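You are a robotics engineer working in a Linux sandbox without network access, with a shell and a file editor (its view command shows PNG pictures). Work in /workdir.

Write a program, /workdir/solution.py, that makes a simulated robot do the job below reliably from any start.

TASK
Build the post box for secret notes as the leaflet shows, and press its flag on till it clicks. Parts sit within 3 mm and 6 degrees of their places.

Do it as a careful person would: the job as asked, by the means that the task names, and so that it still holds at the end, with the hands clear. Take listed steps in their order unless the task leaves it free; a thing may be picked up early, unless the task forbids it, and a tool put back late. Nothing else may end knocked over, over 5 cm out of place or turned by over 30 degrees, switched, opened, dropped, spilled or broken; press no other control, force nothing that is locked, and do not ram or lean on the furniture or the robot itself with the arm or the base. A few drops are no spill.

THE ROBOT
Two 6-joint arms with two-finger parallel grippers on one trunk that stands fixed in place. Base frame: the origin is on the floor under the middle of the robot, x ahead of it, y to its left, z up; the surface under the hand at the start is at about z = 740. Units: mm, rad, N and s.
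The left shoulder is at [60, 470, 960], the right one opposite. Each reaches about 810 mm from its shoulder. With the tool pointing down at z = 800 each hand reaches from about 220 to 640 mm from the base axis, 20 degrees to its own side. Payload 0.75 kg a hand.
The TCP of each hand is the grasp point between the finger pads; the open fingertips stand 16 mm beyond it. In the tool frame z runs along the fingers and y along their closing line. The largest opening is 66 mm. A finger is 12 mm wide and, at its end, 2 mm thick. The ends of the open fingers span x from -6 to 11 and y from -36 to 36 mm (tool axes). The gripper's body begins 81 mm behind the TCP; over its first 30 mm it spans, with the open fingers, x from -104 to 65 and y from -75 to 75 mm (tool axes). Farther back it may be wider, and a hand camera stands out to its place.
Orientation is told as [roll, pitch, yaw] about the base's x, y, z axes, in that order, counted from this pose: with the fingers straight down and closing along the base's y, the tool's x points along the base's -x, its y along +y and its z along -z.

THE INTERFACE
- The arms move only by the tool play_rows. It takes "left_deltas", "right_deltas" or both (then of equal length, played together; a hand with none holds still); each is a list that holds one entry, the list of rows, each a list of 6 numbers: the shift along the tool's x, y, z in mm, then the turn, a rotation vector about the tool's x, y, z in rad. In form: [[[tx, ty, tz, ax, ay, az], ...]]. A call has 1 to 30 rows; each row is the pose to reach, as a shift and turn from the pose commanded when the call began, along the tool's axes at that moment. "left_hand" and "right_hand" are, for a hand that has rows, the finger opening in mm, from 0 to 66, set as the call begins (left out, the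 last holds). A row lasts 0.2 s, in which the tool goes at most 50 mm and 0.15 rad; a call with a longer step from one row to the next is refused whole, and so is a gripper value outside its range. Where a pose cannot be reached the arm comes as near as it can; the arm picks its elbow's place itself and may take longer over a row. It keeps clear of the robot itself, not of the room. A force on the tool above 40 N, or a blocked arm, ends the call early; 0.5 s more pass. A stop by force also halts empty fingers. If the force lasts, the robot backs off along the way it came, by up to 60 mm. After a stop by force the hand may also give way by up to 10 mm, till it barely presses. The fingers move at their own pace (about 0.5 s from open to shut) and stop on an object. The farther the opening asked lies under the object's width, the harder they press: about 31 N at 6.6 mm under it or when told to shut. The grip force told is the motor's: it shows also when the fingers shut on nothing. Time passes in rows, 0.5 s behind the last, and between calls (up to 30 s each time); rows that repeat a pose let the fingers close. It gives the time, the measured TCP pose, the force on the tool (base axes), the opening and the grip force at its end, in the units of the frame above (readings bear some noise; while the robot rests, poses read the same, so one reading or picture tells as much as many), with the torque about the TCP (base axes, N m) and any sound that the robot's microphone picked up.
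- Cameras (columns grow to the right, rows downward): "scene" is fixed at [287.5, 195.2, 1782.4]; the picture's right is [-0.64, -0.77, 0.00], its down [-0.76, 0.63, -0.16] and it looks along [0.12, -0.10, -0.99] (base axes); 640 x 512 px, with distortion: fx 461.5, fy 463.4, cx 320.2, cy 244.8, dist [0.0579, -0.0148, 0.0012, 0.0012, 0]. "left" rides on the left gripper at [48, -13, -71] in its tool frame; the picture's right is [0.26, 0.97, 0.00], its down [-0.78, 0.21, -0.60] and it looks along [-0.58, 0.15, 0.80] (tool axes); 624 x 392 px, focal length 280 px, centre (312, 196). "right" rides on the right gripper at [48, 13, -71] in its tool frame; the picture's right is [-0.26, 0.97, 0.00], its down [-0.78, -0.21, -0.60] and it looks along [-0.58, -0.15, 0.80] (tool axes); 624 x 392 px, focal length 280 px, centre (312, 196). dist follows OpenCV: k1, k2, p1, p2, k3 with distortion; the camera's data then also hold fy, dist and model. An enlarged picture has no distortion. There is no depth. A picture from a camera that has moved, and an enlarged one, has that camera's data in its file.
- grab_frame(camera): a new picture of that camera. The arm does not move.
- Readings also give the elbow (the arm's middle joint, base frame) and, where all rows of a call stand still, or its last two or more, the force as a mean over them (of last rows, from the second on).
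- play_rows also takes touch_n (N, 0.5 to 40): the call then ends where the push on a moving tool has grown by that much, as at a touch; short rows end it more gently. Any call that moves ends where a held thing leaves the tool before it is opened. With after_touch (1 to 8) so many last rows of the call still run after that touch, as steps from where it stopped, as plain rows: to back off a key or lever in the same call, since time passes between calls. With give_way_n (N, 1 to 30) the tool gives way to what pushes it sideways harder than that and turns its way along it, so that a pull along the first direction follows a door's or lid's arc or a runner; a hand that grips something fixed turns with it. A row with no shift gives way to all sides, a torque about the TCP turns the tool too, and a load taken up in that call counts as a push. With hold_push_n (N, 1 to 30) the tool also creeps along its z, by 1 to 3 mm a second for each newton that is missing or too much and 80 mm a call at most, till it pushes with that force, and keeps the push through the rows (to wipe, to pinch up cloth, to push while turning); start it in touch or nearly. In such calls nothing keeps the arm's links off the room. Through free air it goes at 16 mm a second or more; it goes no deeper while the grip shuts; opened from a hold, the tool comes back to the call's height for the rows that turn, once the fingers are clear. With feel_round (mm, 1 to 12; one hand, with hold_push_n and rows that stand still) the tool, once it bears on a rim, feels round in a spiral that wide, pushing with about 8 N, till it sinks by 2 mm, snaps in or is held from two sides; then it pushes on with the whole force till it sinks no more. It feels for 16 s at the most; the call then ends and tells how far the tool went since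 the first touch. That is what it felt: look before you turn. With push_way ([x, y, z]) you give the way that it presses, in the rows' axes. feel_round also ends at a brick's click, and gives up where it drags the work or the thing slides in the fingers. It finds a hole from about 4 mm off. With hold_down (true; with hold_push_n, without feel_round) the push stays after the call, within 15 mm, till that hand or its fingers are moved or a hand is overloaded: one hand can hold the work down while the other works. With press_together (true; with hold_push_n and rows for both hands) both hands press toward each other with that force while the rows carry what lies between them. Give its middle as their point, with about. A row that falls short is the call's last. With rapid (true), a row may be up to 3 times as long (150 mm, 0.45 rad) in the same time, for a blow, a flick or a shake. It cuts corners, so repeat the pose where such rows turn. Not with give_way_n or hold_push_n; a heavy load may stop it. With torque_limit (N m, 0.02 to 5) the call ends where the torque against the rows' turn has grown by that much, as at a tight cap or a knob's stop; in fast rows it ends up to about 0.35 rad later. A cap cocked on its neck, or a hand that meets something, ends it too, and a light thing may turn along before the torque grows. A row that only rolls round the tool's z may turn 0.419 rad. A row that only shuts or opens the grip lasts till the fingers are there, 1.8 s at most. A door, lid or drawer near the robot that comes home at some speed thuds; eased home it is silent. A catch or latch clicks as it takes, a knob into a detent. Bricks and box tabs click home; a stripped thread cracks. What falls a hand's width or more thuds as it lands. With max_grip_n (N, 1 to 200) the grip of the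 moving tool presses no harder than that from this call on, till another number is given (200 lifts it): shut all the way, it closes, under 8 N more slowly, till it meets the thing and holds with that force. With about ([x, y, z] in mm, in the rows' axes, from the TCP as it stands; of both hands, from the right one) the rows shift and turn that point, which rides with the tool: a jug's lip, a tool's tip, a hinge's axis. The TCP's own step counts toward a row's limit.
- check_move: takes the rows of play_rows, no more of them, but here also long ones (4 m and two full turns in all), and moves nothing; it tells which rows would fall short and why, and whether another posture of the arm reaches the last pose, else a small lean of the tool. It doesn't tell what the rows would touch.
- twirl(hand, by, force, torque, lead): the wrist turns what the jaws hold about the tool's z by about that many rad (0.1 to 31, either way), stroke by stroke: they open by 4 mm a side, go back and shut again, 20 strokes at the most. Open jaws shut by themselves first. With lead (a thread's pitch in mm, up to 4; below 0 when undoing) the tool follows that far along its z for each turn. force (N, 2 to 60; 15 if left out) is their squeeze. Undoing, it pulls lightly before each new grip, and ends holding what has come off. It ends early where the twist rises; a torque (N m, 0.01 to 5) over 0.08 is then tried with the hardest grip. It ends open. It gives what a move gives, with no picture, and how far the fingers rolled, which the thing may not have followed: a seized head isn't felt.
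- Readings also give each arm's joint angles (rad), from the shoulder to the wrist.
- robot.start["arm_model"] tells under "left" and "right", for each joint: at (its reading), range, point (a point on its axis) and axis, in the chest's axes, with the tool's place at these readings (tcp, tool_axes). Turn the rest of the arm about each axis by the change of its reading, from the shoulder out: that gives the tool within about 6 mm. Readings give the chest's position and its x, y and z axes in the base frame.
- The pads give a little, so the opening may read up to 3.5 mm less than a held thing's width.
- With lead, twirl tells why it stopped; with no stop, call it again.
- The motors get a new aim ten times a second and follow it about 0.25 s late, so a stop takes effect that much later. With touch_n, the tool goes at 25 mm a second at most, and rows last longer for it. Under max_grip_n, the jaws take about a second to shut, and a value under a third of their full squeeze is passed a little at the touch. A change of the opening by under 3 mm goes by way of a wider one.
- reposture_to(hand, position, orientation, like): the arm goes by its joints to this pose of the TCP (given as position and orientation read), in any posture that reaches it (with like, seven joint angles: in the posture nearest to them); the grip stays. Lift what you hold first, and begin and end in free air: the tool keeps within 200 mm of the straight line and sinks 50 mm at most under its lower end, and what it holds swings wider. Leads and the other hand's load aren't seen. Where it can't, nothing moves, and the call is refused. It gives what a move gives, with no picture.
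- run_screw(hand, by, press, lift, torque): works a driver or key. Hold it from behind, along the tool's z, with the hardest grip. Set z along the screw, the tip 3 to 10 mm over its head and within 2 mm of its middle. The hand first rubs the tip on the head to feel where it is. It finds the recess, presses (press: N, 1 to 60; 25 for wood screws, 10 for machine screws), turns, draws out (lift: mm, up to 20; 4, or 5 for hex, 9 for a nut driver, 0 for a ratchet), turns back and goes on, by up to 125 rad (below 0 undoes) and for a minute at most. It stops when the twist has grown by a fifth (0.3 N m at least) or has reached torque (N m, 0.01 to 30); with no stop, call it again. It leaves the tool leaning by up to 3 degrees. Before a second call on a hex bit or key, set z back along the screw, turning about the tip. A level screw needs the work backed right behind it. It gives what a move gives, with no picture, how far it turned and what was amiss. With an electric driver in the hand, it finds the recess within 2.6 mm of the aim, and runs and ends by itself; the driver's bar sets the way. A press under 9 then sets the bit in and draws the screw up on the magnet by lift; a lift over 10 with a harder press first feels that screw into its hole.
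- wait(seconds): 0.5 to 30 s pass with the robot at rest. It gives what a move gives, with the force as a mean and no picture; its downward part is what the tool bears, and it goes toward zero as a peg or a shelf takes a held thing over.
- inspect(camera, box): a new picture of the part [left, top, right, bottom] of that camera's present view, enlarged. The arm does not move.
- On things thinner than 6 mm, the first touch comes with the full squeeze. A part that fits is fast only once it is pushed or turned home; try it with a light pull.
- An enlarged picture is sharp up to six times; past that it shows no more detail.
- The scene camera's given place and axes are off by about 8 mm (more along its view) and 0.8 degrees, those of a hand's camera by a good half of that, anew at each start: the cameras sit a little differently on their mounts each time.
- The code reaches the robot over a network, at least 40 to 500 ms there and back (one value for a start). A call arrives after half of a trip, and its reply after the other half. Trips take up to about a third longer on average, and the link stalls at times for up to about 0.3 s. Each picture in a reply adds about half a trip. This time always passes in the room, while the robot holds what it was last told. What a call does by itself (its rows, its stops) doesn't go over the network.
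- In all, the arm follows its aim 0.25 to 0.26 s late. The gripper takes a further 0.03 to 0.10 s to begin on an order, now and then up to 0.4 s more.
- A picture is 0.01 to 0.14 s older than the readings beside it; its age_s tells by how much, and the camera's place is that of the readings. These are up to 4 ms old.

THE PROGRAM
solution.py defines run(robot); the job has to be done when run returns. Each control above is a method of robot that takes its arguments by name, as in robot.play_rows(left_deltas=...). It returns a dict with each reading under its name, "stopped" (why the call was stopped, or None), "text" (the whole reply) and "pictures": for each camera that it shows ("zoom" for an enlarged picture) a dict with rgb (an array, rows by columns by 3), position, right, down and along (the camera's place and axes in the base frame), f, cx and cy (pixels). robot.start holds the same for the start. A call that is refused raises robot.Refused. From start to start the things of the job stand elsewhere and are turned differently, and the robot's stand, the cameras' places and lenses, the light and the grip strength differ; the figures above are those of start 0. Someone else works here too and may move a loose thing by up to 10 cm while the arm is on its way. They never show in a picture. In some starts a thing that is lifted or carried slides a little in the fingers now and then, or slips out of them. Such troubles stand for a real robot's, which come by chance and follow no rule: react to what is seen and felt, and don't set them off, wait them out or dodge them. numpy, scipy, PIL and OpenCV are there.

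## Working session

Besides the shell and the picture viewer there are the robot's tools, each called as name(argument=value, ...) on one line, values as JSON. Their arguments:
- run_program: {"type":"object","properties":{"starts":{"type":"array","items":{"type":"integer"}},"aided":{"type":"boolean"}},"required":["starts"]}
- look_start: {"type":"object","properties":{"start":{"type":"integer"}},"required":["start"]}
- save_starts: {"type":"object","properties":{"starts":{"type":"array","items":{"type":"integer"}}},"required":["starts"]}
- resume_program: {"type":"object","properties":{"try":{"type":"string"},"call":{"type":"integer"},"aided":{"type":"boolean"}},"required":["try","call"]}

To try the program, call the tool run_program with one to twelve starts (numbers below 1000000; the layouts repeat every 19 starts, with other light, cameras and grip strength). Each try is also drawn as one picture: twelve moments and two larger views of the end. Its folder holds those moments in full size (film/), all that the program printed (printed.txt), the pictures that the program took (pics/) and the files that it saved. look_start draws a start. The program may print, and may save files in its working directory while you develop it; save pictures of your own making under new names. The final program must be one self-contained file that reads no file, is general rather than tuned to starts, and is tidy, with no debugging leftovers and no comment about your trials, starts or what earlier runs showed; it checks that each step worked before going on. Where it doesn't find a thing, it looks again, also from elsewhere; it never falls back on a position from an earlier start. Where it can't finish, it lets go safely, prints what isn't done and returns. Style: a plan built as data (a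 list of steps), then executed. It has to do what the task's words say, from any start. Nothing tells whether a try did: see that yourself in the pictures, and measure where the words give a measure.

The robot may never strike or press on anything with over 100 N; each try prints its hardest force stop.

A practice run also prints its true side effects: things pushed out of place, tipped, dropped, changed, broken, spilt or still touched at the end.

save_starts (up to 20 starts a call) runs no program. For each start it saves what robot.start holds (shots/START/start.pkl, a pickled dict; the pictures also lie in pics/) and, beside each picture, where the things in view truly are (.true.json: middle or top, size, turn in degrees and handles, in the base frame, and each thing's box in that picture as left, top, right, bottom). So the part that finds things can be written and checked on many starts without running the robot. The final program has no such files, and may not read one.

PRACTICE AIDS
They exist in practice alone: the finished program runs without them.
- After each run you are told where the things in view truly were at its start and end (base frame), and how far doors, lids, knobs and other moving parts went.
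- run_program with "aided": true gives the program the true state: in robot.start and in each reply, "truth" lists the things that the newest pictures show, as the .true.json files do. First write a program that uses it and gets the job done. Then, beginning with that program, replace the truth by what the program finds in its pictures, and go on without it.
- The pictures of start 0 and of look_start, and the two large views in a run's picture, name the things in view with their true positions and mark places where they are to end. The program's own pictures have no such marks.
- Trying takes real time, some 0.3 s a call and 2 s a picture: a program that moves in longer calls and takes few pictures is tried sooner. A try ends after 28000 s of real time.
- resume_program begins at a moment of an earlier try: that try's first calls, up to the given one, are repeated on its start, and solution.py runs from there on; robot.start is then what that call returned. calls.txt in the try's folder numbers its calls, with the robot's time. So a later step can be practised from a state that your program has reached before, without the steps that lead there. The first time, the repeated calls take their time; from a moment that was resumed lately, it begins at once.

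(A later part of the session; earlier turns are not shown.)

run_program(starts=[166,167,168,169,170,171,172,173,174,175,176,177])

```text
start 166: the program ran to its end; ended at 1350 s after 565 calls; force stops 0; side effects: none; picture: runs/043_start166/film.png
truly, at the start (base frame, mm): post box base middle [538.0, -39.0, 750.0], turned 147.0 degrees; grooved post middle [396.0, 64.0, 785.0], turned -122.0 degrees; grooved post middle [412.0, 126.0, 785.0], turned -3.0 degrees; grooved post middle [546.0, 102.0, 785.0], turned -113.0 degrees; grooved post middle [357.0, 99.0, 785.0], turned 179.0 degrees; slotted wall middle [428.0, -205.0, 783.0], turned -90.0 degrees; plywood wall middle [504.0, -205.0, 783.0], turned -90.0 degrees; plywood wall middle [466.0, -205.0, 783.0], turned -90.0 degrees; plywood wall middle [542.0, -205.0, 783.0], turned -90.0 degrees; post box roof middle [642.0, 224.0, 765.0], turned -116.0 degrees; flag middle [658.0, -210.0, 769.0], turned -143.0 degrees; note bundle middle [495.0, -445.0, 748.0], turned -6.0 degrees; pink mailer left inner wall middle [463.0, -554.0, 741.0], turned to 0.0 degrees (shut 90.0, open 0.0)
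truly, at the end (base frame, mm): post box base middle [366.0, 3.0, 750.0], turned 179.0 degrees; grooved post middle [407.0, -40.0, 791.0], turned 88.0 degrees; grooved post middle [323.0, -38.0, 791.0], turned -1.0 degrees; grooved post middle [325.0, 46.0, 791.0], turned -91.0 degrees; grooved post middle [409.0, 44.0, 791.0], turned 179.0 degrees; slotted wall middle [365.0, -39.0, 797.0], turned -1.0 degrees; plywood wall middle [367.0, 45.0, 797.0], turned -1.0 degrees; plywood wall middle [408.0, 3.0, 797.0], turned -91.0 degrees; post box roof middle [367.0, 3.0, 855.0], turned 178.0 degrees; flag middle [367.0, 11.0, 902.0], turned 0.0 degrees; creased sheet right corner middle [442.0, 513.0, 751.0], turned to -16.0 degrees (shut -180.0, open 0.0); stick-on wax seal middle [512.0, 405.0, 787.0], turned -90.0 degrees; pink mailer left front ear middle [380.0, -622.0, 741.0], turned to -0.0 degrees (shut 90.0, open 0.0); pink mailer left inner wall middle [463.0, -554.0, 741.0], turned to 0.0 degrees (shut 90.0, open 0.0); note bundle middle [495.0, -445.0, 748.0], turned -6.0 degrees; pink mailer left wall top middle [463.0, -585.0, 741.0], turned to 0.0 degrees (shut 90.0, open 0.0)
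truly, parts that move: pink mailer left inner wall turns from 90 (shut) to 0 (open) degrees: 0 at the start, 0 to 0 on the way, 0 at the end; creased sheet right corner turns from -180 (shut) to 0 (open) degrees: -16 at the start, -16 to -16 on the way, -16 at the end; creased sheet front flap turns from 180 (shut) to 0 (open) degrees: 17.9 at the start, 17.9 to 17.9 on the way, 17.9 at the end; pink mailer left front ear turns from 90 (shut) to 0 (open) degrees: -0 at the start, -0 to -0 on the way, -0 at the end; pink mailer left wall top turns from 90 (shut) to 0 (open) degrees: 0 at the start, 0 to 0 on the way, 0 at the end; pink mailer left outer wall turns from 90 (shut) to 0 (open) degrees: -0 at the start, -0 to -0 on the way, -0 at the end; pink mailer left back ear turns from 90 (shut) to 0 (open) degrees: 0 at the start, 0 to 0 on the way, 0 at the end

start 167: the program ran to its end; ended at 1741 s after 628 calls; force stops 0; side effects: none; picture: runs/043_start167/film.png
truly, at the start (base frame, mm): post box base middle [515.0, -101.0, 750.0], turned 69.0 degrees; grooved post middle [393.0, 16.0, 785.0], turned -112.0 degrees; grooved post middle [429.0, 60.0, 785.0], turned -18.0 degrees; grooved post middle [495.0, 69.0, 785.0], turned -91.0 degrees; grooved post middle [497.0, 153.0, 785.0], turned -178.0 degrees; slotted wall middle [428.0, -255.0, 783.0], turned -90.0 degrees; plywood wall middle [504.0, -255.0, 783.0], turned -90.0 degrees; plywood wall middle [466.0, -255.0, 783.0], turned -90.0 degrees; plywood wall middle [542.0, -255.0, 783.0], turned -90.0 degrees; post box roof middle [601.0, 104.0, 765.0], turned 67.0 degrees; flag middle [636.0, -194.0, 769.0], turned 36.0 degrees; note bundle middle [495.0, -495.0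, 748.0], turned -6.0 degrees; pink mailer left inner wall middle [463.0, -604.0, 741.0], turned to 0.0 degrees (shut 90.0, open 0.0); stick-on wax seal middle [512.0, 355.0, 787.0], turned -90.0 degrees; pink mailer left wall top middle [463.0, -635.0, 741.0], turned to 0.0 degrees (shut 90.0, open 0.0); seal holder middle [543.0, 355.0, 762.0], turned -90.0 degrees
truly, at the end (base frame, mm): post box base middle [379.0, -66.0, 750.0], turned 96.0 degrees; grooved post middle [402.0, 120.0, 750.0], turned -159.0 degrees; grooved post middle [425.0, -104.0, 791.0], turned 96.0 degrees; grooved post middle [363.0, 128.0, 750.0], turned -144.0 degrees; grooved post middle [342.0, -112.0, 791.0], turned 6.0 degrees; slotted wall middle [428.0, -255.0, 783.0], turned -90.0 degrees; plywood wall middle [334.0, -61.0, 797.0], turned 98.0 degrees; plywood wall middle [383.0, -108.0, 797.0], turned -174.0 degrees; plywood wall middle [372.0, 10.0, 756.0], turned 7.0 degrees; post box roof middle [601.0, 104.0, 765.0], turned 67.0 degrees; flag middle [636.0, -194.0, 769.0], turned 36.0 degrees; creased sheet right corner middle [442.0, 463.0, 751.0], turned to -16.0 degrees (shut -180.0, open 0.0); creased sheet front flap middle [459.0, 580.0, 750.0], turned to 17.9 degrees (shut 180.0, open 0.0); stick-on wax seal middle [512.0, 355.0, 787.0], turned -90.0 degrees; note bundle middle [495.0, -495.0, 748.0], turned -6.0 degrees; pink mailer left inner wall middle [463.0, -604.0, 741.0], turned to 0.0 degrees (shut 90.0, open 0.0)
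truly, parts that move: pink mailer left inner wall turns from 90 (shut) to 0 (open) degrees: 0 at the start, 0 to 0 on the way, 0 at the end; pink mailer left wall top turns from 90 (shut) to 0 (open) degrees: 0 at the start, 0 to 0 on the way, 0 at the end; creased sheet right corner turns from -180 (shut) to 0 (open) degrees: -16 at the start, -16 to -16 on the way, -16 at the end; creased sheet front flap turns from 180 (shut) to 0 (open) degrees: 17.9 at the start, 17.9 to 17.9 on the way, 17.9 at the end; pink mailer left front ear turns from 90 (shut) to 0 (open) degrees: -0 at the start, -0 to -0 on the way, -0 at the end; pink mailer left outer wall turns from 90 (shut) to 0 (open) degrees: -0 at the start, -0 to -0 on the way, -0 at the end

start 168: the program ran to its end; ended at 1332 s after 494 calls; force stops 0; side effects: none; picture: runs/043_start168/film.png
truly, at the start (base frame, mm): post box base middle [425.0, 33.0, 750.0], turned -23.0 degrees; grooved post middle [285.0, 88.0, 785.0], turned -51.0 degrees; grooved post middle [480.0, 182.0, 785.0], turned 24.0 degrees; grooved post middle [373.0, 184.0, 785.0], turned -55.0 degrees; grooved post middle [499.0, 235.0, 785.0], turned -162.0 degrees; slotted wall middle [378.0, -155.0, 783.0], turned -90.0 degrees; plywood wall middle [454.0, -155.0, 783.0], turned -90.0 degrees; plywood wall middle [416.0, -155.0, 783.0], turned -90.0 degrees; plywood wall middle [492.0, -155.0, 783.0], turned -90.0 degrees; post box roof middle [594.0, 249.0, 765.0], turned 4.0 degrees; flag middle [572.0, 120.0, 769.0], turned 38.0 degrees; pink mailer right outer wall middle [413.0, -794.0, 741.0], turned to -0.0 degrees (shut 90.0, open 0.0); pink mailer middle [413.0, -680.0, 741.0], turned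 -90.0 degrees; pink mailer right wall top middle [413.0, -825.0, 741.0], turned to 0.0 degrees (shut 90.0, open 0.0); pink mailer right back ear middle [496.0, -788.0, 741.0], turned to 0.0 degrees (shut 90.0, open 0.0); pink mailer back wall middle [498.0, -680.0, 741.0], turned to -0.0 degrees (shut 90.0, open 0.0)
truly, at the end (base frame, mm): post box base middle [325.0, -32.0, 750.0], turned -1.0 degrees; grooved post middle [368.0, 9.0, 791.0], turned 179.0 degrees; grooved post middle [282.0, -74.0, 791.0], turned 0.0 degrees; grooved post middle [366.0, -75.0, 791.0], turned 89.0 degrees; grooved post middle [283.0, 11.0, 791.0], turned -91.0 degrees; slotted wall middle [367.0, -33.0, 797.0], turned 89.0 degrees; plywood wall middle [283.0, -31.0, 797.0], turned 89.0 degrees; plywood wall middle [325.0, 10.0, 797.0], turned -1.0 degrees; plywood wall middle [324.0, -74.0, 797.0], turned -1.0 degrees; post box roof middle [324.0, -32.0, 855.0], turned -91.0 degrees; flag middle [316.0, -32.0, 902.0], turned 88.0 degrees; stick-on wax seal middle [462.0, 455.0, 787.0], turned -90.0 degrees; pink mailer left front ear middle [330.0, -572.0, 741.0], turned to -0.0 degrees (shut 90.0, open 0.0); pink mailer left inner wall middle [413.0, -504.0, 741.0], turned to 0.0 degrees (shut 90.0, open 0.0); creased sheet right corner middle [392.0, 563.0, 751.0], turned to -16.0 degrees (shut -180.0, open 0.0); pink mailer left wall top middle [413.0, -535.0, 741.0], turned to 0.0 degrees (shut 90.0, open 0.0)
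truly, parts that move: pink mailer right outer wall turns from 90 (shut) to 0 (open) degrees: -0 at the start, -0 to -0 on the way, -0 at the end; pink mailer right wall top turns from 90 (shut) to 0 (open) degrees: 0 at the start, 0 to 0 on the way, 0 at the end; pink mailer right back ear turns from 90 (shut) to 0 (open) degrees: 0 at the start, 0 to 0 on the way, 0 at the end; pink mailer back wall turns from 90 (shut) to 0 (open) degrees: -0 at the start, -0 to -0 on the way, -0 at the end; pink mailer right inner wall turns from 90 (shut) to 0 (open) degrees: 0 at the start, 0 to 0 on the way, 0 at the end; creased sheet right corner turns from -180 (shut) to 0 (open) degrees: -16 at the start, -16 to -16 on the way, -16 at the end; pink mailer left inner wall turns from 90 (shut) to 0 (open) degrees: 0 at the start, 0 to 0 on the way, 0 at the end; pink mailer left wall top turns from 90 (shut) to 0 (open) degrees: 0 at the start, 0 to 0 on the way, 0 at the end

start 169: the program ran to its end; ended at 1293 s after 515 calls; force stops 0; side effects: none; picture: runs/043_start169/film.png
truly, at the start (base frame, mm): post box base middle [533.0, -7.0, 750.0], turned 18.0 degrees; grooved post middle [294.0, 157.0, 785.0], turned -54.0 degrees; grooved post middle [351.0, 156.0, 785.0], turned 2.0 degrees; grooved post middle [487.0, 110.0, 785.0], turned -99.0 degrees; grooved post middle [442.0, 254.0, 785.0], turned -148.0 degrees; slotted wall middle [378.0, -155.0, 783.0], turned -90.0 degrees; plywood wall middle [454.0, -155.0, 783.0], turned -90.0 degrees; plywood wall middle [416.0, -155.0, 783.0], turned -90.0 degrees; plywood wall middle [492.0, -155.0, 783.0], turned -90.0 degrees; post box roof middle [553.0, 218.0, 765.0], turned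 -160.0 degrees; flag middle [410.0, -54.0, 769.0], turned -73.0 degrees; note bundle middle [445.0, -395.0, 748.0], turned -6.0 degrees
truly, at the end (base frame, mm): post box base middle [333.0, 6.0, 750.0], turned 7.0 degrees; grooved post middle [297.0, -41.0, 791.0], turned 7.0 degrees; grooved post middle [380.0, -31.0, 791.0], turned 97.0 degrees; grooved post middle [370.0, 53.0, 791.0], turned -173.0 degrees; grooved post middle [286.0, 42.0, 791.0], turned -83.0 degrees; slotted wall middle [329.0, 47.0, 797.0], turned -173.0 degrees; plywood wall middle [339.0, -36.0, 797.0], turned 7.0 degrees; plywood wall middle [375.0, 11.0, 797.0], turned 97.0 degrees; post box roof middle [334.0, 7.0, 855.0], turned 97.0 degrees; flag middle [335.0, -2.0, 902.0], turned -175.0 degrees; stick-on wax seal middle [462.0, 455.0, 787.0], turned -90.0 degrees; pink mailer left front ear middle [330.0, -572.0, 741.0], turned to -0.0 degrees (shut 90.0, open 0.0); creased sheet right corner middle [392.0, 563.0, 751.0], turned to -16.0 degrees (shut -180.0, open 0.0); pink mailer left inner wall middle [413.0, -504.0, 741.0], turned to 0.0 degrees (shut 90.0, open 0.0); pink mailer left wall top middle [413.0, -535.0, 741.0], turned to 0.0 degrees (shut 90.0, open 0.0); note bundle middle [445.0, -395.0, 748.0], turned -6.0 degrees
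truly, parts that move: creased sheet right corner turns from -180 (shut) to 0 (open) degrees: -16 at the start, -16 to -16 on the way, -16 at the end; creased sheet front flap turns from 180 (shut) to 0 (open) degrees: 17.9 at the start, 17.9 to 17.9 on the way, 17.9 at the end; pink mailer left front ear turns from 90 (shut) to 0 (open) degrees: -0 at the start, -0 to -0 on the way, -0 at the end; pink mailer left inner wall turns from 90 (shut) to 0 (open) degrees: 0 at the start, 0 to 0 on the way, 0 at the end; pink mailer left wall top turns from 90 (shut) to 0 (open) degrees: 0 at the start, 0 to 0 on the way, 0 at the end; pink mailer left outer wall turns from 90 (shut) to 0 (open) degrees: -0 at the start, -0 to -0 on the way, -0 at the end; pink mailer left back ear turns from 90 (shut) to 0 (open) degrees: 0 at the start, 0 to 0 on the way, 0 at the end

start 170: the program ran to its end; ended at 1415 s after 512 calls; force stops 0; side effects: none; picture: runs/043_start170/film.png
truly, at the start (base frame, mm): post box base middle [346.0, 95.0, 750.0], turned 22.0 degrees; grooved post middle [330.0, 208.0, 785.0], turned -107.0 degrees; grooved post middle [348.0, 338.0, 785.0], turned 23.0 degrees; grooved post middle [500.0, 205.0, 785.0], turned -74.0 degrees; grooved post middle [393.0, 336.0, 785.0], turned 163.0 degrees; slotted wall middle [328.0, -105.0, 783.0], turned -90.0 degrees; plywood wall middle [404.0, -105.0, 783.0], turned -90.0 degrees; plywood wall middle [366.0, -105.0, 783.0], turned -90.0 degrees; plywood wall middle [442.0, -105.0, 783.0], turned -90.0 degrees; post box roof middle [500.0, 326.0, 765.0], turned 115.0 degrees; flag middle [487.0, 128.0, 769.0], turned -91.0 degrees; stick-on wax seal middle [412.0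, 505.0, 787.0], turned -90.0 degrees; seal holder middle [443.0, 505.0, 762.0], turned -90.0 degrees; creased sheet right corner middle [342.0, 613.0, 751.0], turned to -16.0 degrees (shut -180.0, open 0.0)
truly, at the end (base frame, mm): post box base middle [313.0, 26.0, 750.0], turned 2.0 degrees; grooved post middle [270.0, 66.0, 791.0], turned -88.0 degrees; grooved post middle [354.0, 69.0, 791.0], turned -178.0 degrees; grooved post middle [272.0, -18.0, 791.0], turned 2.0 degrees; grooved post middle [357.0, -15.0, 791.0], turned 92.0 degrees; plywood wall middle [315.0, -16.0, 797.0], turned 2.0 degrees; plywood wall middle [355.0, 27.0, 797.0], turned -88.0 degrees; post box roof middle [313.0, 25.0, 855.0], turned 3.0 degrees; flag middle [314.0, 17.0, 902.0], turned -179.0 degrees; stick-on wax seal middle [412.0, 505.0, 787.0], turned -90.0 degrees; pink mailer left front ear middle [280.0, -522.0, 741.0], turned to -0.0 degrees (shut 90.0, open 0.0); pink mailer left inner wall middle [363.0, -454.0, 741.0], turned to 0.0 degrees (shut 90.0, open 0.0); pink mailer left wall top middle [363.0, -485.0, 741.0], turned to 0.0 degrees (shut 90.0, open 0.0); pink mailer left outer wall middle [363.0, -515.0, 741.0], turned to -0.0 degrees (shut 90.0, open 0.0); seal holder middle [443.0, 505.0, 762.0], turned -90.0 degrees; creased sheet right corner middle [342.0, 613.0, 751.0], turned to -16.0 degrees (shut -180.0, open 0.0)
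truly, parts that move: creased sheet right corner turns from -180 (shut) to 0 (open) degrees: -16 at the start, -16 to -16 on the way, -16 at the end; creased sheet front flap turns from 180 (shut) to 0 (open) degrees: 17.9 at the start, 17.9 to 17.9 on the way, 17.9 at the end; pink mailer left wall top turns from 90 (shut) to 0 (open) degrees: 0 at the start, 0 to 0 on the way, 0 at the end; pink mailer left inner wall turns from 90 (shut) to 0 (open) degrees: 0 at the start, 0 to 0 on the way, 0 at the end; pink mailer left outer wall turns from 90 (shut) to 0 (open) degrees: -0 at the start, -0 to -0 on the way, -0 at the end; pink mailer left back ear turns from 90 (shut) to 0 (open) degrees: 0 at the start, 0 to 0 on the way, 0 at the end; pink mailer left front ear turns from 90 (shut) to 0 (open) degrees: -0 at the start, -0 to -0 on the way, -0 at the end

start 171: the program ran to its end; ended at 1618 s after 574 calls; force stops 0; side effects: none; picture: runs/043_start171/film.png
truly, at the start (base frame, mm): post box base middle [596.0, -65.0, 750.0], turned 128.0 degrees; grooved post middle [476.0, 108.0, 785.0], turned -99.0 degrees; grooved post middle [284.0, 183.0, 785.0], turned 5.0 degrees; grooved post middle [425.0, 137.0, 785.0], turned -102.0 degrees; grooved post middle [415.0, 177.0, 785.0], turned -176.0 degrees; slotted wall middle [378.0, -105.0, 783.0], turned -90.0 degrees; plywood wall middle [454.0, -105.0, 783.0], turned -90.0 degrees; plywood wall middle [416.0, -105.0, 783.0], turned -90.0 degrees; plywood wall middle [492.0, -105.0, 783.0], turned -90.0 degrees; post box roof middle [572.0, 269.0, 765.0], turned 126.0 degrees; flag middle [313.0, -1.0, 769.0], turned -39.0 degrees; note bundle middle [445.0, -345.0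, 748.0], turned -6.0 degrees; pink mailer left inner wall middle [413.0, -454.0, 741.0], turned to 0.0 degrees (shut 90.0, open 0.0); pink mailer left wall top middle [413.0, -485.0, 741.0], turned to 0.0 degrees (shut 90.0, open 0.0)
truly, at the end (base frame, mm): post box base middle [345.0, 21.0, 750.0], turned 100.0 degrees; grooved post middle [379.0, 69.0, 791.0], turned -170.0 degrees; grooved post middle [296.0, 55.0, 791.0], turned -80.0 degrees; grooved post middle [393.0, -13.0, 791.0], turned 100.0 degrees; grooved post middle [311.0, -28.0, 791.0], turned 10.0 degrees; slotted wall middle [337.0, 62.0, 797.0], turned -170.0 degrees; plywood wall middle [303.0, 13.0, 797.0], turned -79.0 degrees; post box roof middle [345.0, 21.0, 855.0], turned 11.0 degrees; flag middle [346.0, 12.0, 902.0], turned -169.0 degrees; pink mailer left front ear middle [330.0, -522.0, 741.0], turned to -0.0 degrees (shut 90.0, open 0.0); stick-on wax seal middle [462.0, 505.0, 787.0], turned -90.0 degrees; pink mailer left inner wall middle [413.0, -454.0, 741.0], turned to 0.0 degrees (shut 90.0, open 0.0); pink mailer left wall top middle [413.0, -485.0, 741.0], turned to 0.0 degrees (shut 90.0, open 0.0); pink mailer left outer wall middle [413.0, -516.0, 741.0], turned to -0.0 degrees (shut 90.0, open 0.0); creased sheet right corner middle [392.0, 613.0, 751.0], turned to -16.0 degrees (shut -180.0, open 0.0); pink mailer front wall middle [329.0, -630.0, 741.0], turned to 0.0 degrees (shut 90.0, open 0.0)
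truly, parts that move: pink mailer left inner wall turns from 90 (shut) to 0 (open) degrees: 0 at the start, 0 to 0 on the way, 0 at the end; pink mailer left wall top turns from 90 (shut) to 0 (open) degrees: 0 at the start, 0 to 0 on the way, 0 at the end; creased sheet right corner turns from -180 (shut) to 0 (open) degrees: -16 at the start, -16 to -16 on the way, -16 at the end; creased sheet front flap turns from 180 (shut) to 0 (open) degrees: 17.9 at the start, 17.9 to 17.9 on the way, 17.9 at the end; pink mailer left front ear turns from 90 (shut) to 0 (open) degrees: -0 at the start, -0 to -0 on the way, -0 at the end; pink mailer left outer wall turns from 90 (shut) to 0 (open) degrees: -0 at the start, -0 to -0 on the way, -0 at the end; pink mailer front wall turns from 90 (shut) to 0 (open) degrees: 0 at the start, 0 to 0 on the way, 0 at the end

start 172: the program ran to its end; ended at 1452 s after 541 calls; force stops 0; side effects: none; picture: runs/043_start172/film.png
truly, at the start (base frame, mm): post box base middle [418.0, -68.0, 750.0], turned 118.0 degrees; grooved post middle [306.0, 12.0, 785.0], turned -89.0 degrees; grooved post middle [332.0, 52.0, 785.0], turned -2.0 degrees; grooved post middle [412.0, 147.0, 785.0], turned -79.0 degrees; grooved post middle [479.0, 69.0, 785.0], turned -178.0 degrees; slotted wall middle [378.0, -205.0, 783.0], turned -90.0 degrees; plywood wall middle [454.0, -205.0, 783.0], turned -90.0 degrees; plywood wall middle [416.0, -205.0, 783.0], turned -90.0 degrees; plywood wall middle [492.0, -205.0, 783.0], turned -90.0 degrees; post box roof middle [546.0, 221.0, 765.0], turned -68.0 degrees; flag middle [619.0, 79.0, 769.0], turned -65.0 degrees; note bundle middle [445.0, -445.0,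 748.0], turned -6.0 degrees; stick-on wax seal middle [462.0, 405.0, 787.0], turned -90.0 degrees; seal holder middle [493.0, 405.0, 762.0], turned -90.0 degrees
truly, at the end (base frame, mm): post box base middle [333.0, -3.0, 750.0], turned 94.0 degrees; grooved post middle [378.0, -42.0, 791.0], turned 94.0 degrees; grooved post middle [372.0, 42.0, 791.0], turned -176.0 degrees; grooved post middle [294.0, -48.0, 791.0], turned 4.0 degrees; grooved post middle [288.0, 37.0, 791.0], turned -86.0 degrees; slotted wall middle [291.0, -6.0, 797.0], turned -86.0 degrees; plywood wall middle [375.0, 0.0, 797.0], turned -87.0 degrees; plywood wall middle [330.0, 39.0, 797.0], turned 4.0 degrees; plywood wall middle [336.0, -45.0, 797.0], turned 3.0 degrees; post box roof middle [334.0, -4.0, 855.0], turned -177.0 degrees; flag middle [342.0, -3.0, 902.0], turned -86.0 degrees; creased sheet right corner middle [392.0, 513.0, 751.0], turned to -16.0 degrees (shut -180.0, open 0.0); stick-on wax seal middle [462.0, 405.0, 787.0], turned -90.0 degrees; note bundle middle [445.0, -445.0, 748.0], turned -6.0 degrees; pink mailer left inner wall middle [413.0, -554.0, 741.0], turned to 0.0 degrees (shut 90.0, open 0.0); pink mailer left front ear middle [330.0, -622.0, 741.0], turned to -0.0 degrees (shut 90.0, open 0.0)
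truly, parts that move: creased sheet right corner turns from -180 (shut) to 0 (open) degrees: -16 at the start, -16 to -16 on the way, -16 at the end; creased sheet front flap turns from 180 (shut) to 0 (open) degrees: 17.9 at the start, 17.9 to 17.9 on the way, 17.9 at the end; pink mailer left inner wall turns from 90 (shut) to 0 (open) degrees: 0 at the start, 0 to 0 on the way, 0 at the end; pink mailer left front ear turns from 90 (shut) to 0 (open) degrees: -0 at the start, -0 to -0 on the way, -0 at the end; pink mailer left wall top turns from 90 (shut) to 0 (open) degrees: 0 at the start, 0 to 0 on the way, 0 at the end; pink mailer left outer wall turns from 90 (shut) to 0 (open) degrees: -0 at the start, -0 to -0 on the way, -0 at the end

start 173: the program ran to its end; ended at 1655 s after 583 calls; force stops 0; side effects: none; picture: runs/043_start173/film.png
truly, at the start (base frame, mm): post box base middle [462.0, -3.0, 750.0], turned 171.0 degrees; grooved post middle [332.0, 73.0, 785.0], turned -98.0 degrees; grooved post middle [291.0, 174.0, 785.0], turned 35.0 degrees; grooved post middle [355.0, 0.0, 785.0], turned -115.0 degrees; grooved post middle [393.0, 194.0, 785.0], turned 143.0 degrees; slotted wall middle [328.0, -205.0, 783.0], turned -90.0 degrees; plywood wall middle [404.0, -205.0, 783.0], turned -90.0 degrees; plywood wall middle [366.0, -205.0, 783.0], turned -90.0 degrees; plywood wall middle [442.0, -205.0, 783.0], turned -90.0 degrees; post box roof middle [555.0, 223.0, 765.0], turned 89.0 degrees; flag middle [580.0, 35.0, 769.0], turned -36.0 degrees; stick-on wax seal middle [412.0, 405.0, 787.0], turned -90.0 degrees
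truly, at the end (base frame, mm): post box base middle [309.0, 9.0, 750.0], turned -157.0 degrees; grooved post middle [364.0, -13.0, 791.0], turned 113.0 degrees; grooved post middle [287.0, -45.0, 791.0], turned 23.0 degrees; grooved post middle [331.0, 65.0, 791.0], turned -157.0 degrees; grooved post middle [254.0, 32.0, 791.0], turned -67.0 degrees; plywood wall middle [348.0, 26.0, 797.0], turned 113.0 degrees; plywood wall middle [293.0, 48.0, 797.0], turned 23.0 degrees; plywood wall middle [326.0, -29.0, 797.0], turned 23.0 degrees; post box roof middle [309.0, 9.0, 855.0], turned 22.0 degrees; flag middle [316.0, 13.0, 902.0], turned -66.0 degrees; stick-on wax seal middle [412.0, 405.0, 787.0], turned -90.0 degrees; creased sheet right corner middle [342.0, 513.0, 751.0], turned to -16.0 degrees (shut -180.0, open 0.0); note bundle middle [395.0, -445.0, 748.0], turned -6.0 degrees; pink mailer left inner wall middle [363.0, -554.0, 741.0], turned to 0.0 degrees (shut 90.0, open 0.0); pink mailer left wall top middle [363.0, -585.0, 741.0], turned to 0.0 degrees (shut 90.0, open 0.0); seal holder middle [443.0, 405.0, 762.0], turned -90.0 degrees
truly, parts that move: creased sheet right corner turns from -180 (shut) to 0 (open) degrees: -16 at the start, -16 to -16 on the way, -16 at the end; creased sheet front flap turns from 180 (shut) to 0 (open) degrees: 17.9 at the start, 17.9 to 17.9 on the way, 17.9 at the end; pink mailer left inner wall turns from 90 (shut) to 0 (open) degrees: 0 at the start, 0 to 0 on the way, 0 at the end; pink mailer left wall top turns from 90 (shut) to 0 (open) degrees: 0 at the start, 0 to 0 on the way, 0 at the end; pink mailer left front ear turns from 90 (shut) to 0 (open) degrees: -0 at the start, -0 to -0 on the way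, -0 at the end; pink mailer left outer wall turns from 90 (shut) to 0 (open) degrees: -0 at the start, -0 to -0 on the way, -0 at the end

start 174: the program ran to its end; ended at 1459 s after 568 calls; force stops 0; side effects: none; picture: runs/043_start174/film.png
truly, at the start (base frame, mm): post box base middle [444.0, -84.0, 750.0], turned -20.0 degrees; grooved post middle [338.0, 23.0, 785.0], turned -96.0 degrees; grooved post middle [420.0, 183.0, 785.0], turned 19.0 degrees; grooved post middle [464.0, 52.0, 785.0], turned -99.0 degrees; grooved post middle [412.0, 39.0, 785.0], turned 159.0 degrees; slotted wall middle [378.0, -255.0, 783.0], turned -90.0 degrees; plywood wall middle [454.0, -255.0, 783.0], turned -90.0 degrees; plywood wall middle [416.0, -255.0, 783.0], turned -90.0 degrees; plywood wall middle [492.0, -255.0, 783.0], turned -90.0 degrees; post box roof middle [569.0, 156.0, 765.0], turned -75.0 degrees; flag middle [286.0, -117.0, 769.0], turned 28.0 degrees; note bundle middle [445.0, -495.0, 748.0], turned -6.0 degrees; stick-on wax seal middle [462.0, 355.0, 787.0], turned -90.0 degrees; leaflet middle [808.0, -147.0, 873.0], turned -93.0 degrees
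truly, at the end (base frame, mm): post box base middle [329.0, 7.0, 750.0], turned 2.0 degrees; grooved post middle [369.0, 51.0, 791.0], turned -178.0 degrees; grooved post middle [372.0, -33.0, 791.0], turned 92.0 degrees; grooved post middle [285.0, 48.0, 791.0], turned -88.0 degrees; grooved post middle [288.0, -36.0, 791.0], turned 2.0 degrees; slotted wall middle [287.0, 5.0, 797.0], turned -88.0 degrees; plywood wall middle [371.0, 9.0, 797.0], turned 92.0 degrees; plywood wall middle [328.0, 49.0, 797.0], turned 2.0 degrees; plywood wall middle [331.0, -34.0, 797.0], turned 3.0 degrees; post box roof middle [330.0, 8.0, 855.0], turned -178.0 degrees; flag middle [338.0, 8.0, 902.0], turned -89.0 degrees; creased sheet right corner middle [392.0, 463.0, 751.0], turned to -16.0 degrees (shut -180.0, open 0.0); stick-on wax seal middle [462.0, 355.0, 787.0], turned -90.0 degrees; creased sheet front flap middle [409.0, 580.0, 750.0], turned to 17.9 degrees (shut 180.0, open 0.0); note bundle middle [445.0, -495.0, 748.0], turned -6.0 degrees; pink mailer left inner wall middle [413.0, -604.0, 741.0], turned to 0.0 degrees (shut 90.0, open 0.0)
truly, parts that move: creased sheet right corner turns from -180 (shut) to 0 (open) degrees: -16 at the start, -16 to -16 on the way, -16 at the end; creased sheet front flap turns from 180 (shut) to 0 (open) degrees: 17.9 at the start, 17.9 to 17.9 on the way, 17.9 at the end; pink mailer left inner wall turns from 90 (shut) to 0 (open) degrees: 0 at the start, 0 to 0 on the way, 0 at the end; pink mailer left wall top turns from 90 (shut) to 0 (open) degrees: 0 at the start, 0 to 0 on the way, 0 at the end; pink mailer left outer wall turns from 90 (shut) to 0 (open) degrees: -0 at the start, -0 to -0 on the way, -0 at the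 end; pink mailer left back ear turns from 90 (shut) to 0 (open) degrees: 0 at the start, 0 to 0 on the way, 0 at the end; creased sheet hem turns from 180 (shut) to 0 (open) degrees: 20 at the start, 20 to 20 on the way, 20 at the end

start 175: the program ran to its end; ended at 1599 s after 609 calls; force stops 0; side effects: none; picture: runs/043_start175/film.png
truly, at the start (base frame, mm): post box base middle [392.0, 116.0, 750.0], turned 83.0 degrees; grooved post middle [422.0, 282.0, 785.0], turned -116.0 degrees; grooved post middle [327.0, 253.0, 785.0], turned 25.0 degrees; grooved post middle [498.0, 220.0, 785.0], turned -109.0 degrees; grooved post middle [400.0, 217.0, 785.0], turned -153.0 degrees; slotted wall middle [328.0, -105.0, 783.0], turned -90.0 degrees; plywood wall middle [404.0, -105.0, 783.0], turned -90.0 degrees; plywood wall middle [366.0, -105.0, 783.0], turned -90.0 degrees; plywood wall middle [442.0, -105.0, 783.0], turned -90.0 degrees; post box roof middle [518.0, 350.0, 765.0], turned -99.0 degrees; flag middle [528.0, 17.0, 769.0], turned -62.0 degrees; stick-on wax seal middle [412.0, 505.0, 787.0], turned -90.0 degrees; seal holder middle [443.0, 505.0, 762.0], turned -90.0 degrees; note bundle middle [395.0, -345.0, 748.0], turned -6.0 degrees; leaflet middle [748.0, 150.0, 873.0], turned -93.0 degrees; creased sheet right corner middle [342.0, 613.0, 751.0], turned to -16.0 degrees (shut -180.0, open 0.0)
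truly, at the end (base frame, mm): post box base middle [306.0, 39.0, 750.0], turned 82.0 degrees; grooved post middle [354.0, 75.0, 791.0], turned 172.0 degrees; grooved post middle [270.0, 87.0, 791.0], turned -98.0 degrees; grooved post middle [258.0, 3.0, 791.0], turned -8.0 degrees; grooved post middle [342.0, -8.0, 791.0], turned 82.0 degrees; plywood wall middle [301.0, -3.0, 797.0], turned -8.0 degrees; plywood wall middle [348.0, 33.0, 797.0], turned 82.0 degrees; post box roof middle [306.0, 39.0, 855.0], turned 171.0 degrees; flag middle [305.0, 30.0, 902.0], turned 172.0 degrees; stick-on wax seal middle [412.0, 505.0, 787.0], turned -90.0 degrees; pink mailer left front ear middle [280.0, -522.0, 741.0], turned to -0.0 degrees (shut 90.0, open 0.0); pink mailer left inner wall middle [363.0, -454.0, 741.0], turned to 0.0 degrees (shut 90.0, open 0.0); pink mailer left wall top middle [363.0, -485.0, 741.0], turned to 0.0 degrees (shut 90.0, open 0.0); pink mailer left outer wall middle [363.0, -516.0, 741.0], turned to -0.0 degrees (shut 90.0, open 0.0); seal holder middle [443.0, 505.0, 762.0], turned -90.0 degrees; creased sheet right corner middle [342.0, 613.0, 751.0], turned to -16.0 degrees (shut -180.0, open 0.0)
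truly, parts that move: creased sheet right corner turns from -180 (shut) to 0 (open) degrees: -16 at the start, -16 to -16 on the way, -16 at the end; creased sheet front flap turns from 180 (shut) to 0 (open) degrees: 17.9 at the start, 17.9 to 17.9 on the way, 17.9 at the end; pink mailer left front ear turns from 90 (shut) to 0 (open) degrees: -0 at the start, -0 to -0 on the way, -0 at the end; pink mailer left wall top turns from 90 (shut) to 0 (open) degrees: 0 at the start, 0 to 0 on the way, 0 at the end; pink mailer left inner wall turns from 90 (shut) to 0 (open) degrees: 0 at the start, 0 to 0 on the way, 0 at the end; pink mailer left outer wall turns from 90 (shut) to 0 (open) degrees: -0 at the start, -0 to -0 on the way, -0 at the end; pink mailer left back ear turns from 90 (shut) to 0 (open) degrees: 0 at the start, 0 to 0 on the way, 0 at the end

start 176: the program ran to its end; ended at 2125 s after 948 calls; force stops 0; side effects: none; picture: runs/043_start176/film.png
truly, at the start (base frame, mm): post box base middle [477.0, 56.0, 750.0], turned 69.0 degrees; grooved post middle [410.0, 170.0, 785.0], turned -71.0 degrees; grooved post middle [481.0, 233.0, 785.0], turned -34.0 degrees; grooved post middle [530.0, 167.0, 785.0], turned -98.0 degrees; grooved post middle [523.0, 236.0, 785.0], turned -174.0 degrees; slotted wall middle [478.0, -155.0, 783.0], turned -90.0 degrees; plywood wall middle [554.0, -155.0, 783.0], turned -90.0 degrees; plywood wall middle [516.0, -155.0, 783.0], turned -90.0 degrees; plywood wall middle [592.0, -155.0, 783.0], turned -90.0 degrees; post box roof middle [671.0, 216.0, 765.0], turned 133.0 degrees; flag middle [414.0, -132.0, 769.0], turned -32.0 degrees; note bundle middle [545.0, -395.0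, 748.0], turned -6.0 degrees; stick-on wax seal middle [562.0, 455.0, 787.0], turned -90.0 degrees; seal holder middle [593.0, 455.0, 762.0], turned -90.0 degrees; pink mailer left inner wall middle [513.0, -504.0, 741.0], turned to 0.0 degrees (shut 90.0, open 0.0)
truly, at the end (base frame, mm): post box base middle [424.0, -38.0, 750.0], turned 107.0 degrees; grooved post middle [452.0, 14.0, 791.0], turned -163.0 degrees; grooved post middle [372.0, -10.0, 791.0], turned -73.0 degrees; grooved post middle [397.0, -91.0, 791.0], turned 17.0 degrees; grooved post middle [477.0, -66.0, 791.0], turned 107.0 degrees; plywood wall middle [412.0, 2.0, 797.0], turned -163.0 degrees; plywood wall middle [465.0, -26.0, 797.0], turned -73.0 degrees; plywood wall middle [384.0, -50.0, 797.0], turned -73.0 degrees; post box roof middle [425.0, -39.0, 855.0], turned 108.0 degrees; flag middle [423.0, -31.0, 902.0], turned 17.0 degrees; pink mailer left front ear middle [430.0, -572.0, 741.0], turned to -0.0 degrees (shut 90.0, open 0.0); creased sheet right corner middle [492.0, 563.0, 751.0], turned to -16.0 degrees (shut -180.0, open 0.0); pink mailer left inner wall middle [513.0, -504.0, 741.0], turned to 0.0 degrees (shut 90.0, open 0.0); stick-on wax seal middle [562.0, 455.0, 787.0], turned -90.0 degrees; pink mailer left wall top middle [513.0, -535.0, 741.0], turned to 0.0 degrees (shut 90.0, open 0.0); pink mailer left outer wall middle [513.0, -565.0, 741.0], turned to -0.0 degrees (shut 90.0, open 0.0)
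truly, parts that move: pink mailer left inner wall turns from 90 (shut) to 0 (open) degrees: 0 at the start, 0 to 0 on the way, 0 at the end; creased sheet right corner turns from -180 (shut) to 0 (open) degrees: -16 at the start, -16 to -16 on the way, -16 at the end; creased sheet front flap turns from 180 (shut) to 0 (open) degrees: 17.9 at the start, 17.9 to 17.9 on the way, 17.9 at the end; pink mailer left front ear turns from 90 (shut) to 0 (open) degrees: -0 at the start, -0 to -0 on the way, -0 at the end; pink mailer left wall top turns from 90 (shut) to 0 (open) degrees: 0 at the start, 0 to 0 on the way, 0 at the end; pink mailer left outer wall turns from 90 (shut) to 0 (open) degrees: -0 at the start, -0 to -0 on the way, -0 at the end; pink mailer front wall turns from 90 (shut) to 0 (open) degrees: 0 at the start, 0 to 0 on the way, 0 at the end

start 177: the program ran to its end; ended at 1490 s after 645 calls; force stops 0; side effects: none; picture: runs/043_start177/film.png
truly, at the start (base frame, mm): post box base middle [423.0, 9.0, 750.0], turned 179.0 degrees; grooved post middle [280.0, 26.0, 785.0], turned -100.0 degrees; grooved post middle [384.0, 227.0, 785.0], turned -19.0 degrees; grooved post middle [504.0, 114.0, 785.0], turned -60.0 degrees; grooved post middle [349.0, 117.0, 785.0], turned 174.0 degrees; slotted wall middle [328.0, -205.0, 783.0], turned -90.0 degrees; plywood wall middle [404.0, -205.0, 783.0], turned -90.0 degrees; plywood wall middle [366.0, -205.0, 783.0], turned -90.0 degrees; plywood wall middle [442.0, -205.0, 783.0], turned -90.0 degrees; post box roof middle [488.0, 228.0, 765.0], turned 158.0 degrees; flag middle [297.0, -68.0, 769.0], turned 143.0 degrees; stick-on wax seal middle [412.0,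 405.0, 787.0], turned -90.0 degrees; seal holder middle [443.0, 405.0, 762.0], turned -90.0 degrees; note bundle middle [395.0, -445.0, 748.0], turned -6.0 degrees
truly, at the end (base frame, mm): post box base middle [308.0, 4.0, 750.0], turned 178.0 degrees; grooved post middle [352.0, 44.0, 791.0], turned 178.0 degrees; grooved post middle [349.0, -40.0, 791.0], turned 88.0 degrees; grooved post middle [268.0, 47.0, 791.0], turned -92.0 degrees; grooved post middle [265.0, -37.0, 791.0], turned -2.0 degrees; slotted wall middle [267.0, 5.0, 797.0], turned -93.0 degrees; plywood wall middle [351.0, 2.0, 797.0], turned 88.0 degrees; plywood wall middle [310.0, 46.0, 797.0], turned -3.0 degrees; plywood wall middle [307.0, -38.0, 797.0], turned -2.0 degrees; post box roof middle [308.0, 4.0, 855.0], turned 87.0 degrees; flag middle [316.0, 4.0, 902.0], turned -93.0 degrees; stick-on wax seal middle [412.0, 405.0, 787.0], turned -90.0 degrees; creased sheet right corner middle [342.0, 513.0, 751.0], turned to -16.0 degrees (shut -180.0, open 0.0); note bundle middle [395.0, -445.0, 748.0], turned -6.0 degrees; pink mailer left inner wall middle [363.0, -554.0, 741.0], turned to 0.0 degrees (shut 90.0, open 0.0); seal holder middle [443.0, 405.0, 762.0], turned -90.0 degrees
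truly, parts that move: creased sheet right corner turns from -180 (shut) to 0 (open) degrees: -16 at the start, -16 to -16 on the way, -16 at the end; creased sheet front flap turns from 180 (shut) to 0 (open) degrees: 17.9 at the start, 17.9 to 17.9 on the way, 17.9 at the end; pink mailer left inner wall turns from 90 (shut) to 0 (open) degrees: 0 at the start, 0 to 0 on the way, 0 at the end; pink mailer left wall top turns from 90 (shut) to 0 (open) degrees: 0 at the start, 0 to 0 on the way, 0 at the end; pink mailer left front ear turns from 90 (shut) to 0 (open) degrees: -0 at the start, -0 to -0 on the way, -0 at the end; pink mailer left outer wall turns from 90 (shut) to 0 (open) degrees: -0 at the start, -0 to -0 on the way, -0 at the end
```

```bash
cd /workdir; ls runs | tail -15; wc -l dev/src/*; cat dev/lg.sh; cat dev/sm.py
```

```text
042_start163
042_start164
042_start165
043_start166
043_start167
043_start168
043_start169
043_start170
043_start171
043_start172
043_start173
043_start174
043_start175
043_start176
043_start177
   133 dev/src/10_geometry.py
   240 dev/src/20_shapes.py
   323 dev/src/30_vision.py
   256 dev/src/40_arm.py
   152 dev/src/50_plan.py
   236 dev/src/60_table.py
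   352 dev/src/70_survey.py
   425 dev/src/80_job.py
    46 dev/src/90_run.py
  2163 total
#!/bin/bash
# usage: lg.sh run [grep -v pattern]
cut -c1-190 /workdir/runs/$1/log.txt | sed 's/  */ /g; s/\[ /[/g; s/ trim \[.*\]//' | grep -vE "${2:-^$}"
import sys,re,glob
for d in sys.argv[1:]:
  for d in sorted(glob.glob('/workdir/runs/'+d+'*')):
    out=[]; 
    try: L=open(d+'/log.txt').read().split('\n')
    except Exception as e: print(d,e); continue
    for l in L:
        l=re.sub(' +',' ',l).replace('[ ','[')
        m=re.match(r' ?\d+ \d+ build (\w)\w+ (\w+)( wall)? ([\d.]+)',l)
        if m: out.append('\n  %s:%s(%s)'%(m[1],m[2],m[4]))
        elif ' tried ' in l: out.append('t')
        elif ' pressed ' in l: out.append('p')
        elif ' slid ' in l: out.append('SLID')
        elif ' put ' in l and out[-1:]!=['PUT']: out.append('PUT')
        elif 'gauge' in l:
            m=re.search(r'part \[(.*?)\] box \[(.*?)\] \((.*?)\)',l)
            if m and m[3] not in('0, 5.0','0, 12'): out.append('g(%s|%s|%s)'%(m[1],m[2],m[3]))
        elif re.match('[a-zA-Z]',l) or 'NOT SEATED' in l or 'STOPPED' in l or 'heard' in l or 'Trouble' in l or 'Error' in l or 'trouble' in l or 'Refused' in l: out.append('<'+l.strip()[:110]+'>')
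    print(d.split('/')[-1],' '.join(out).replace('\n ',' |'))
```

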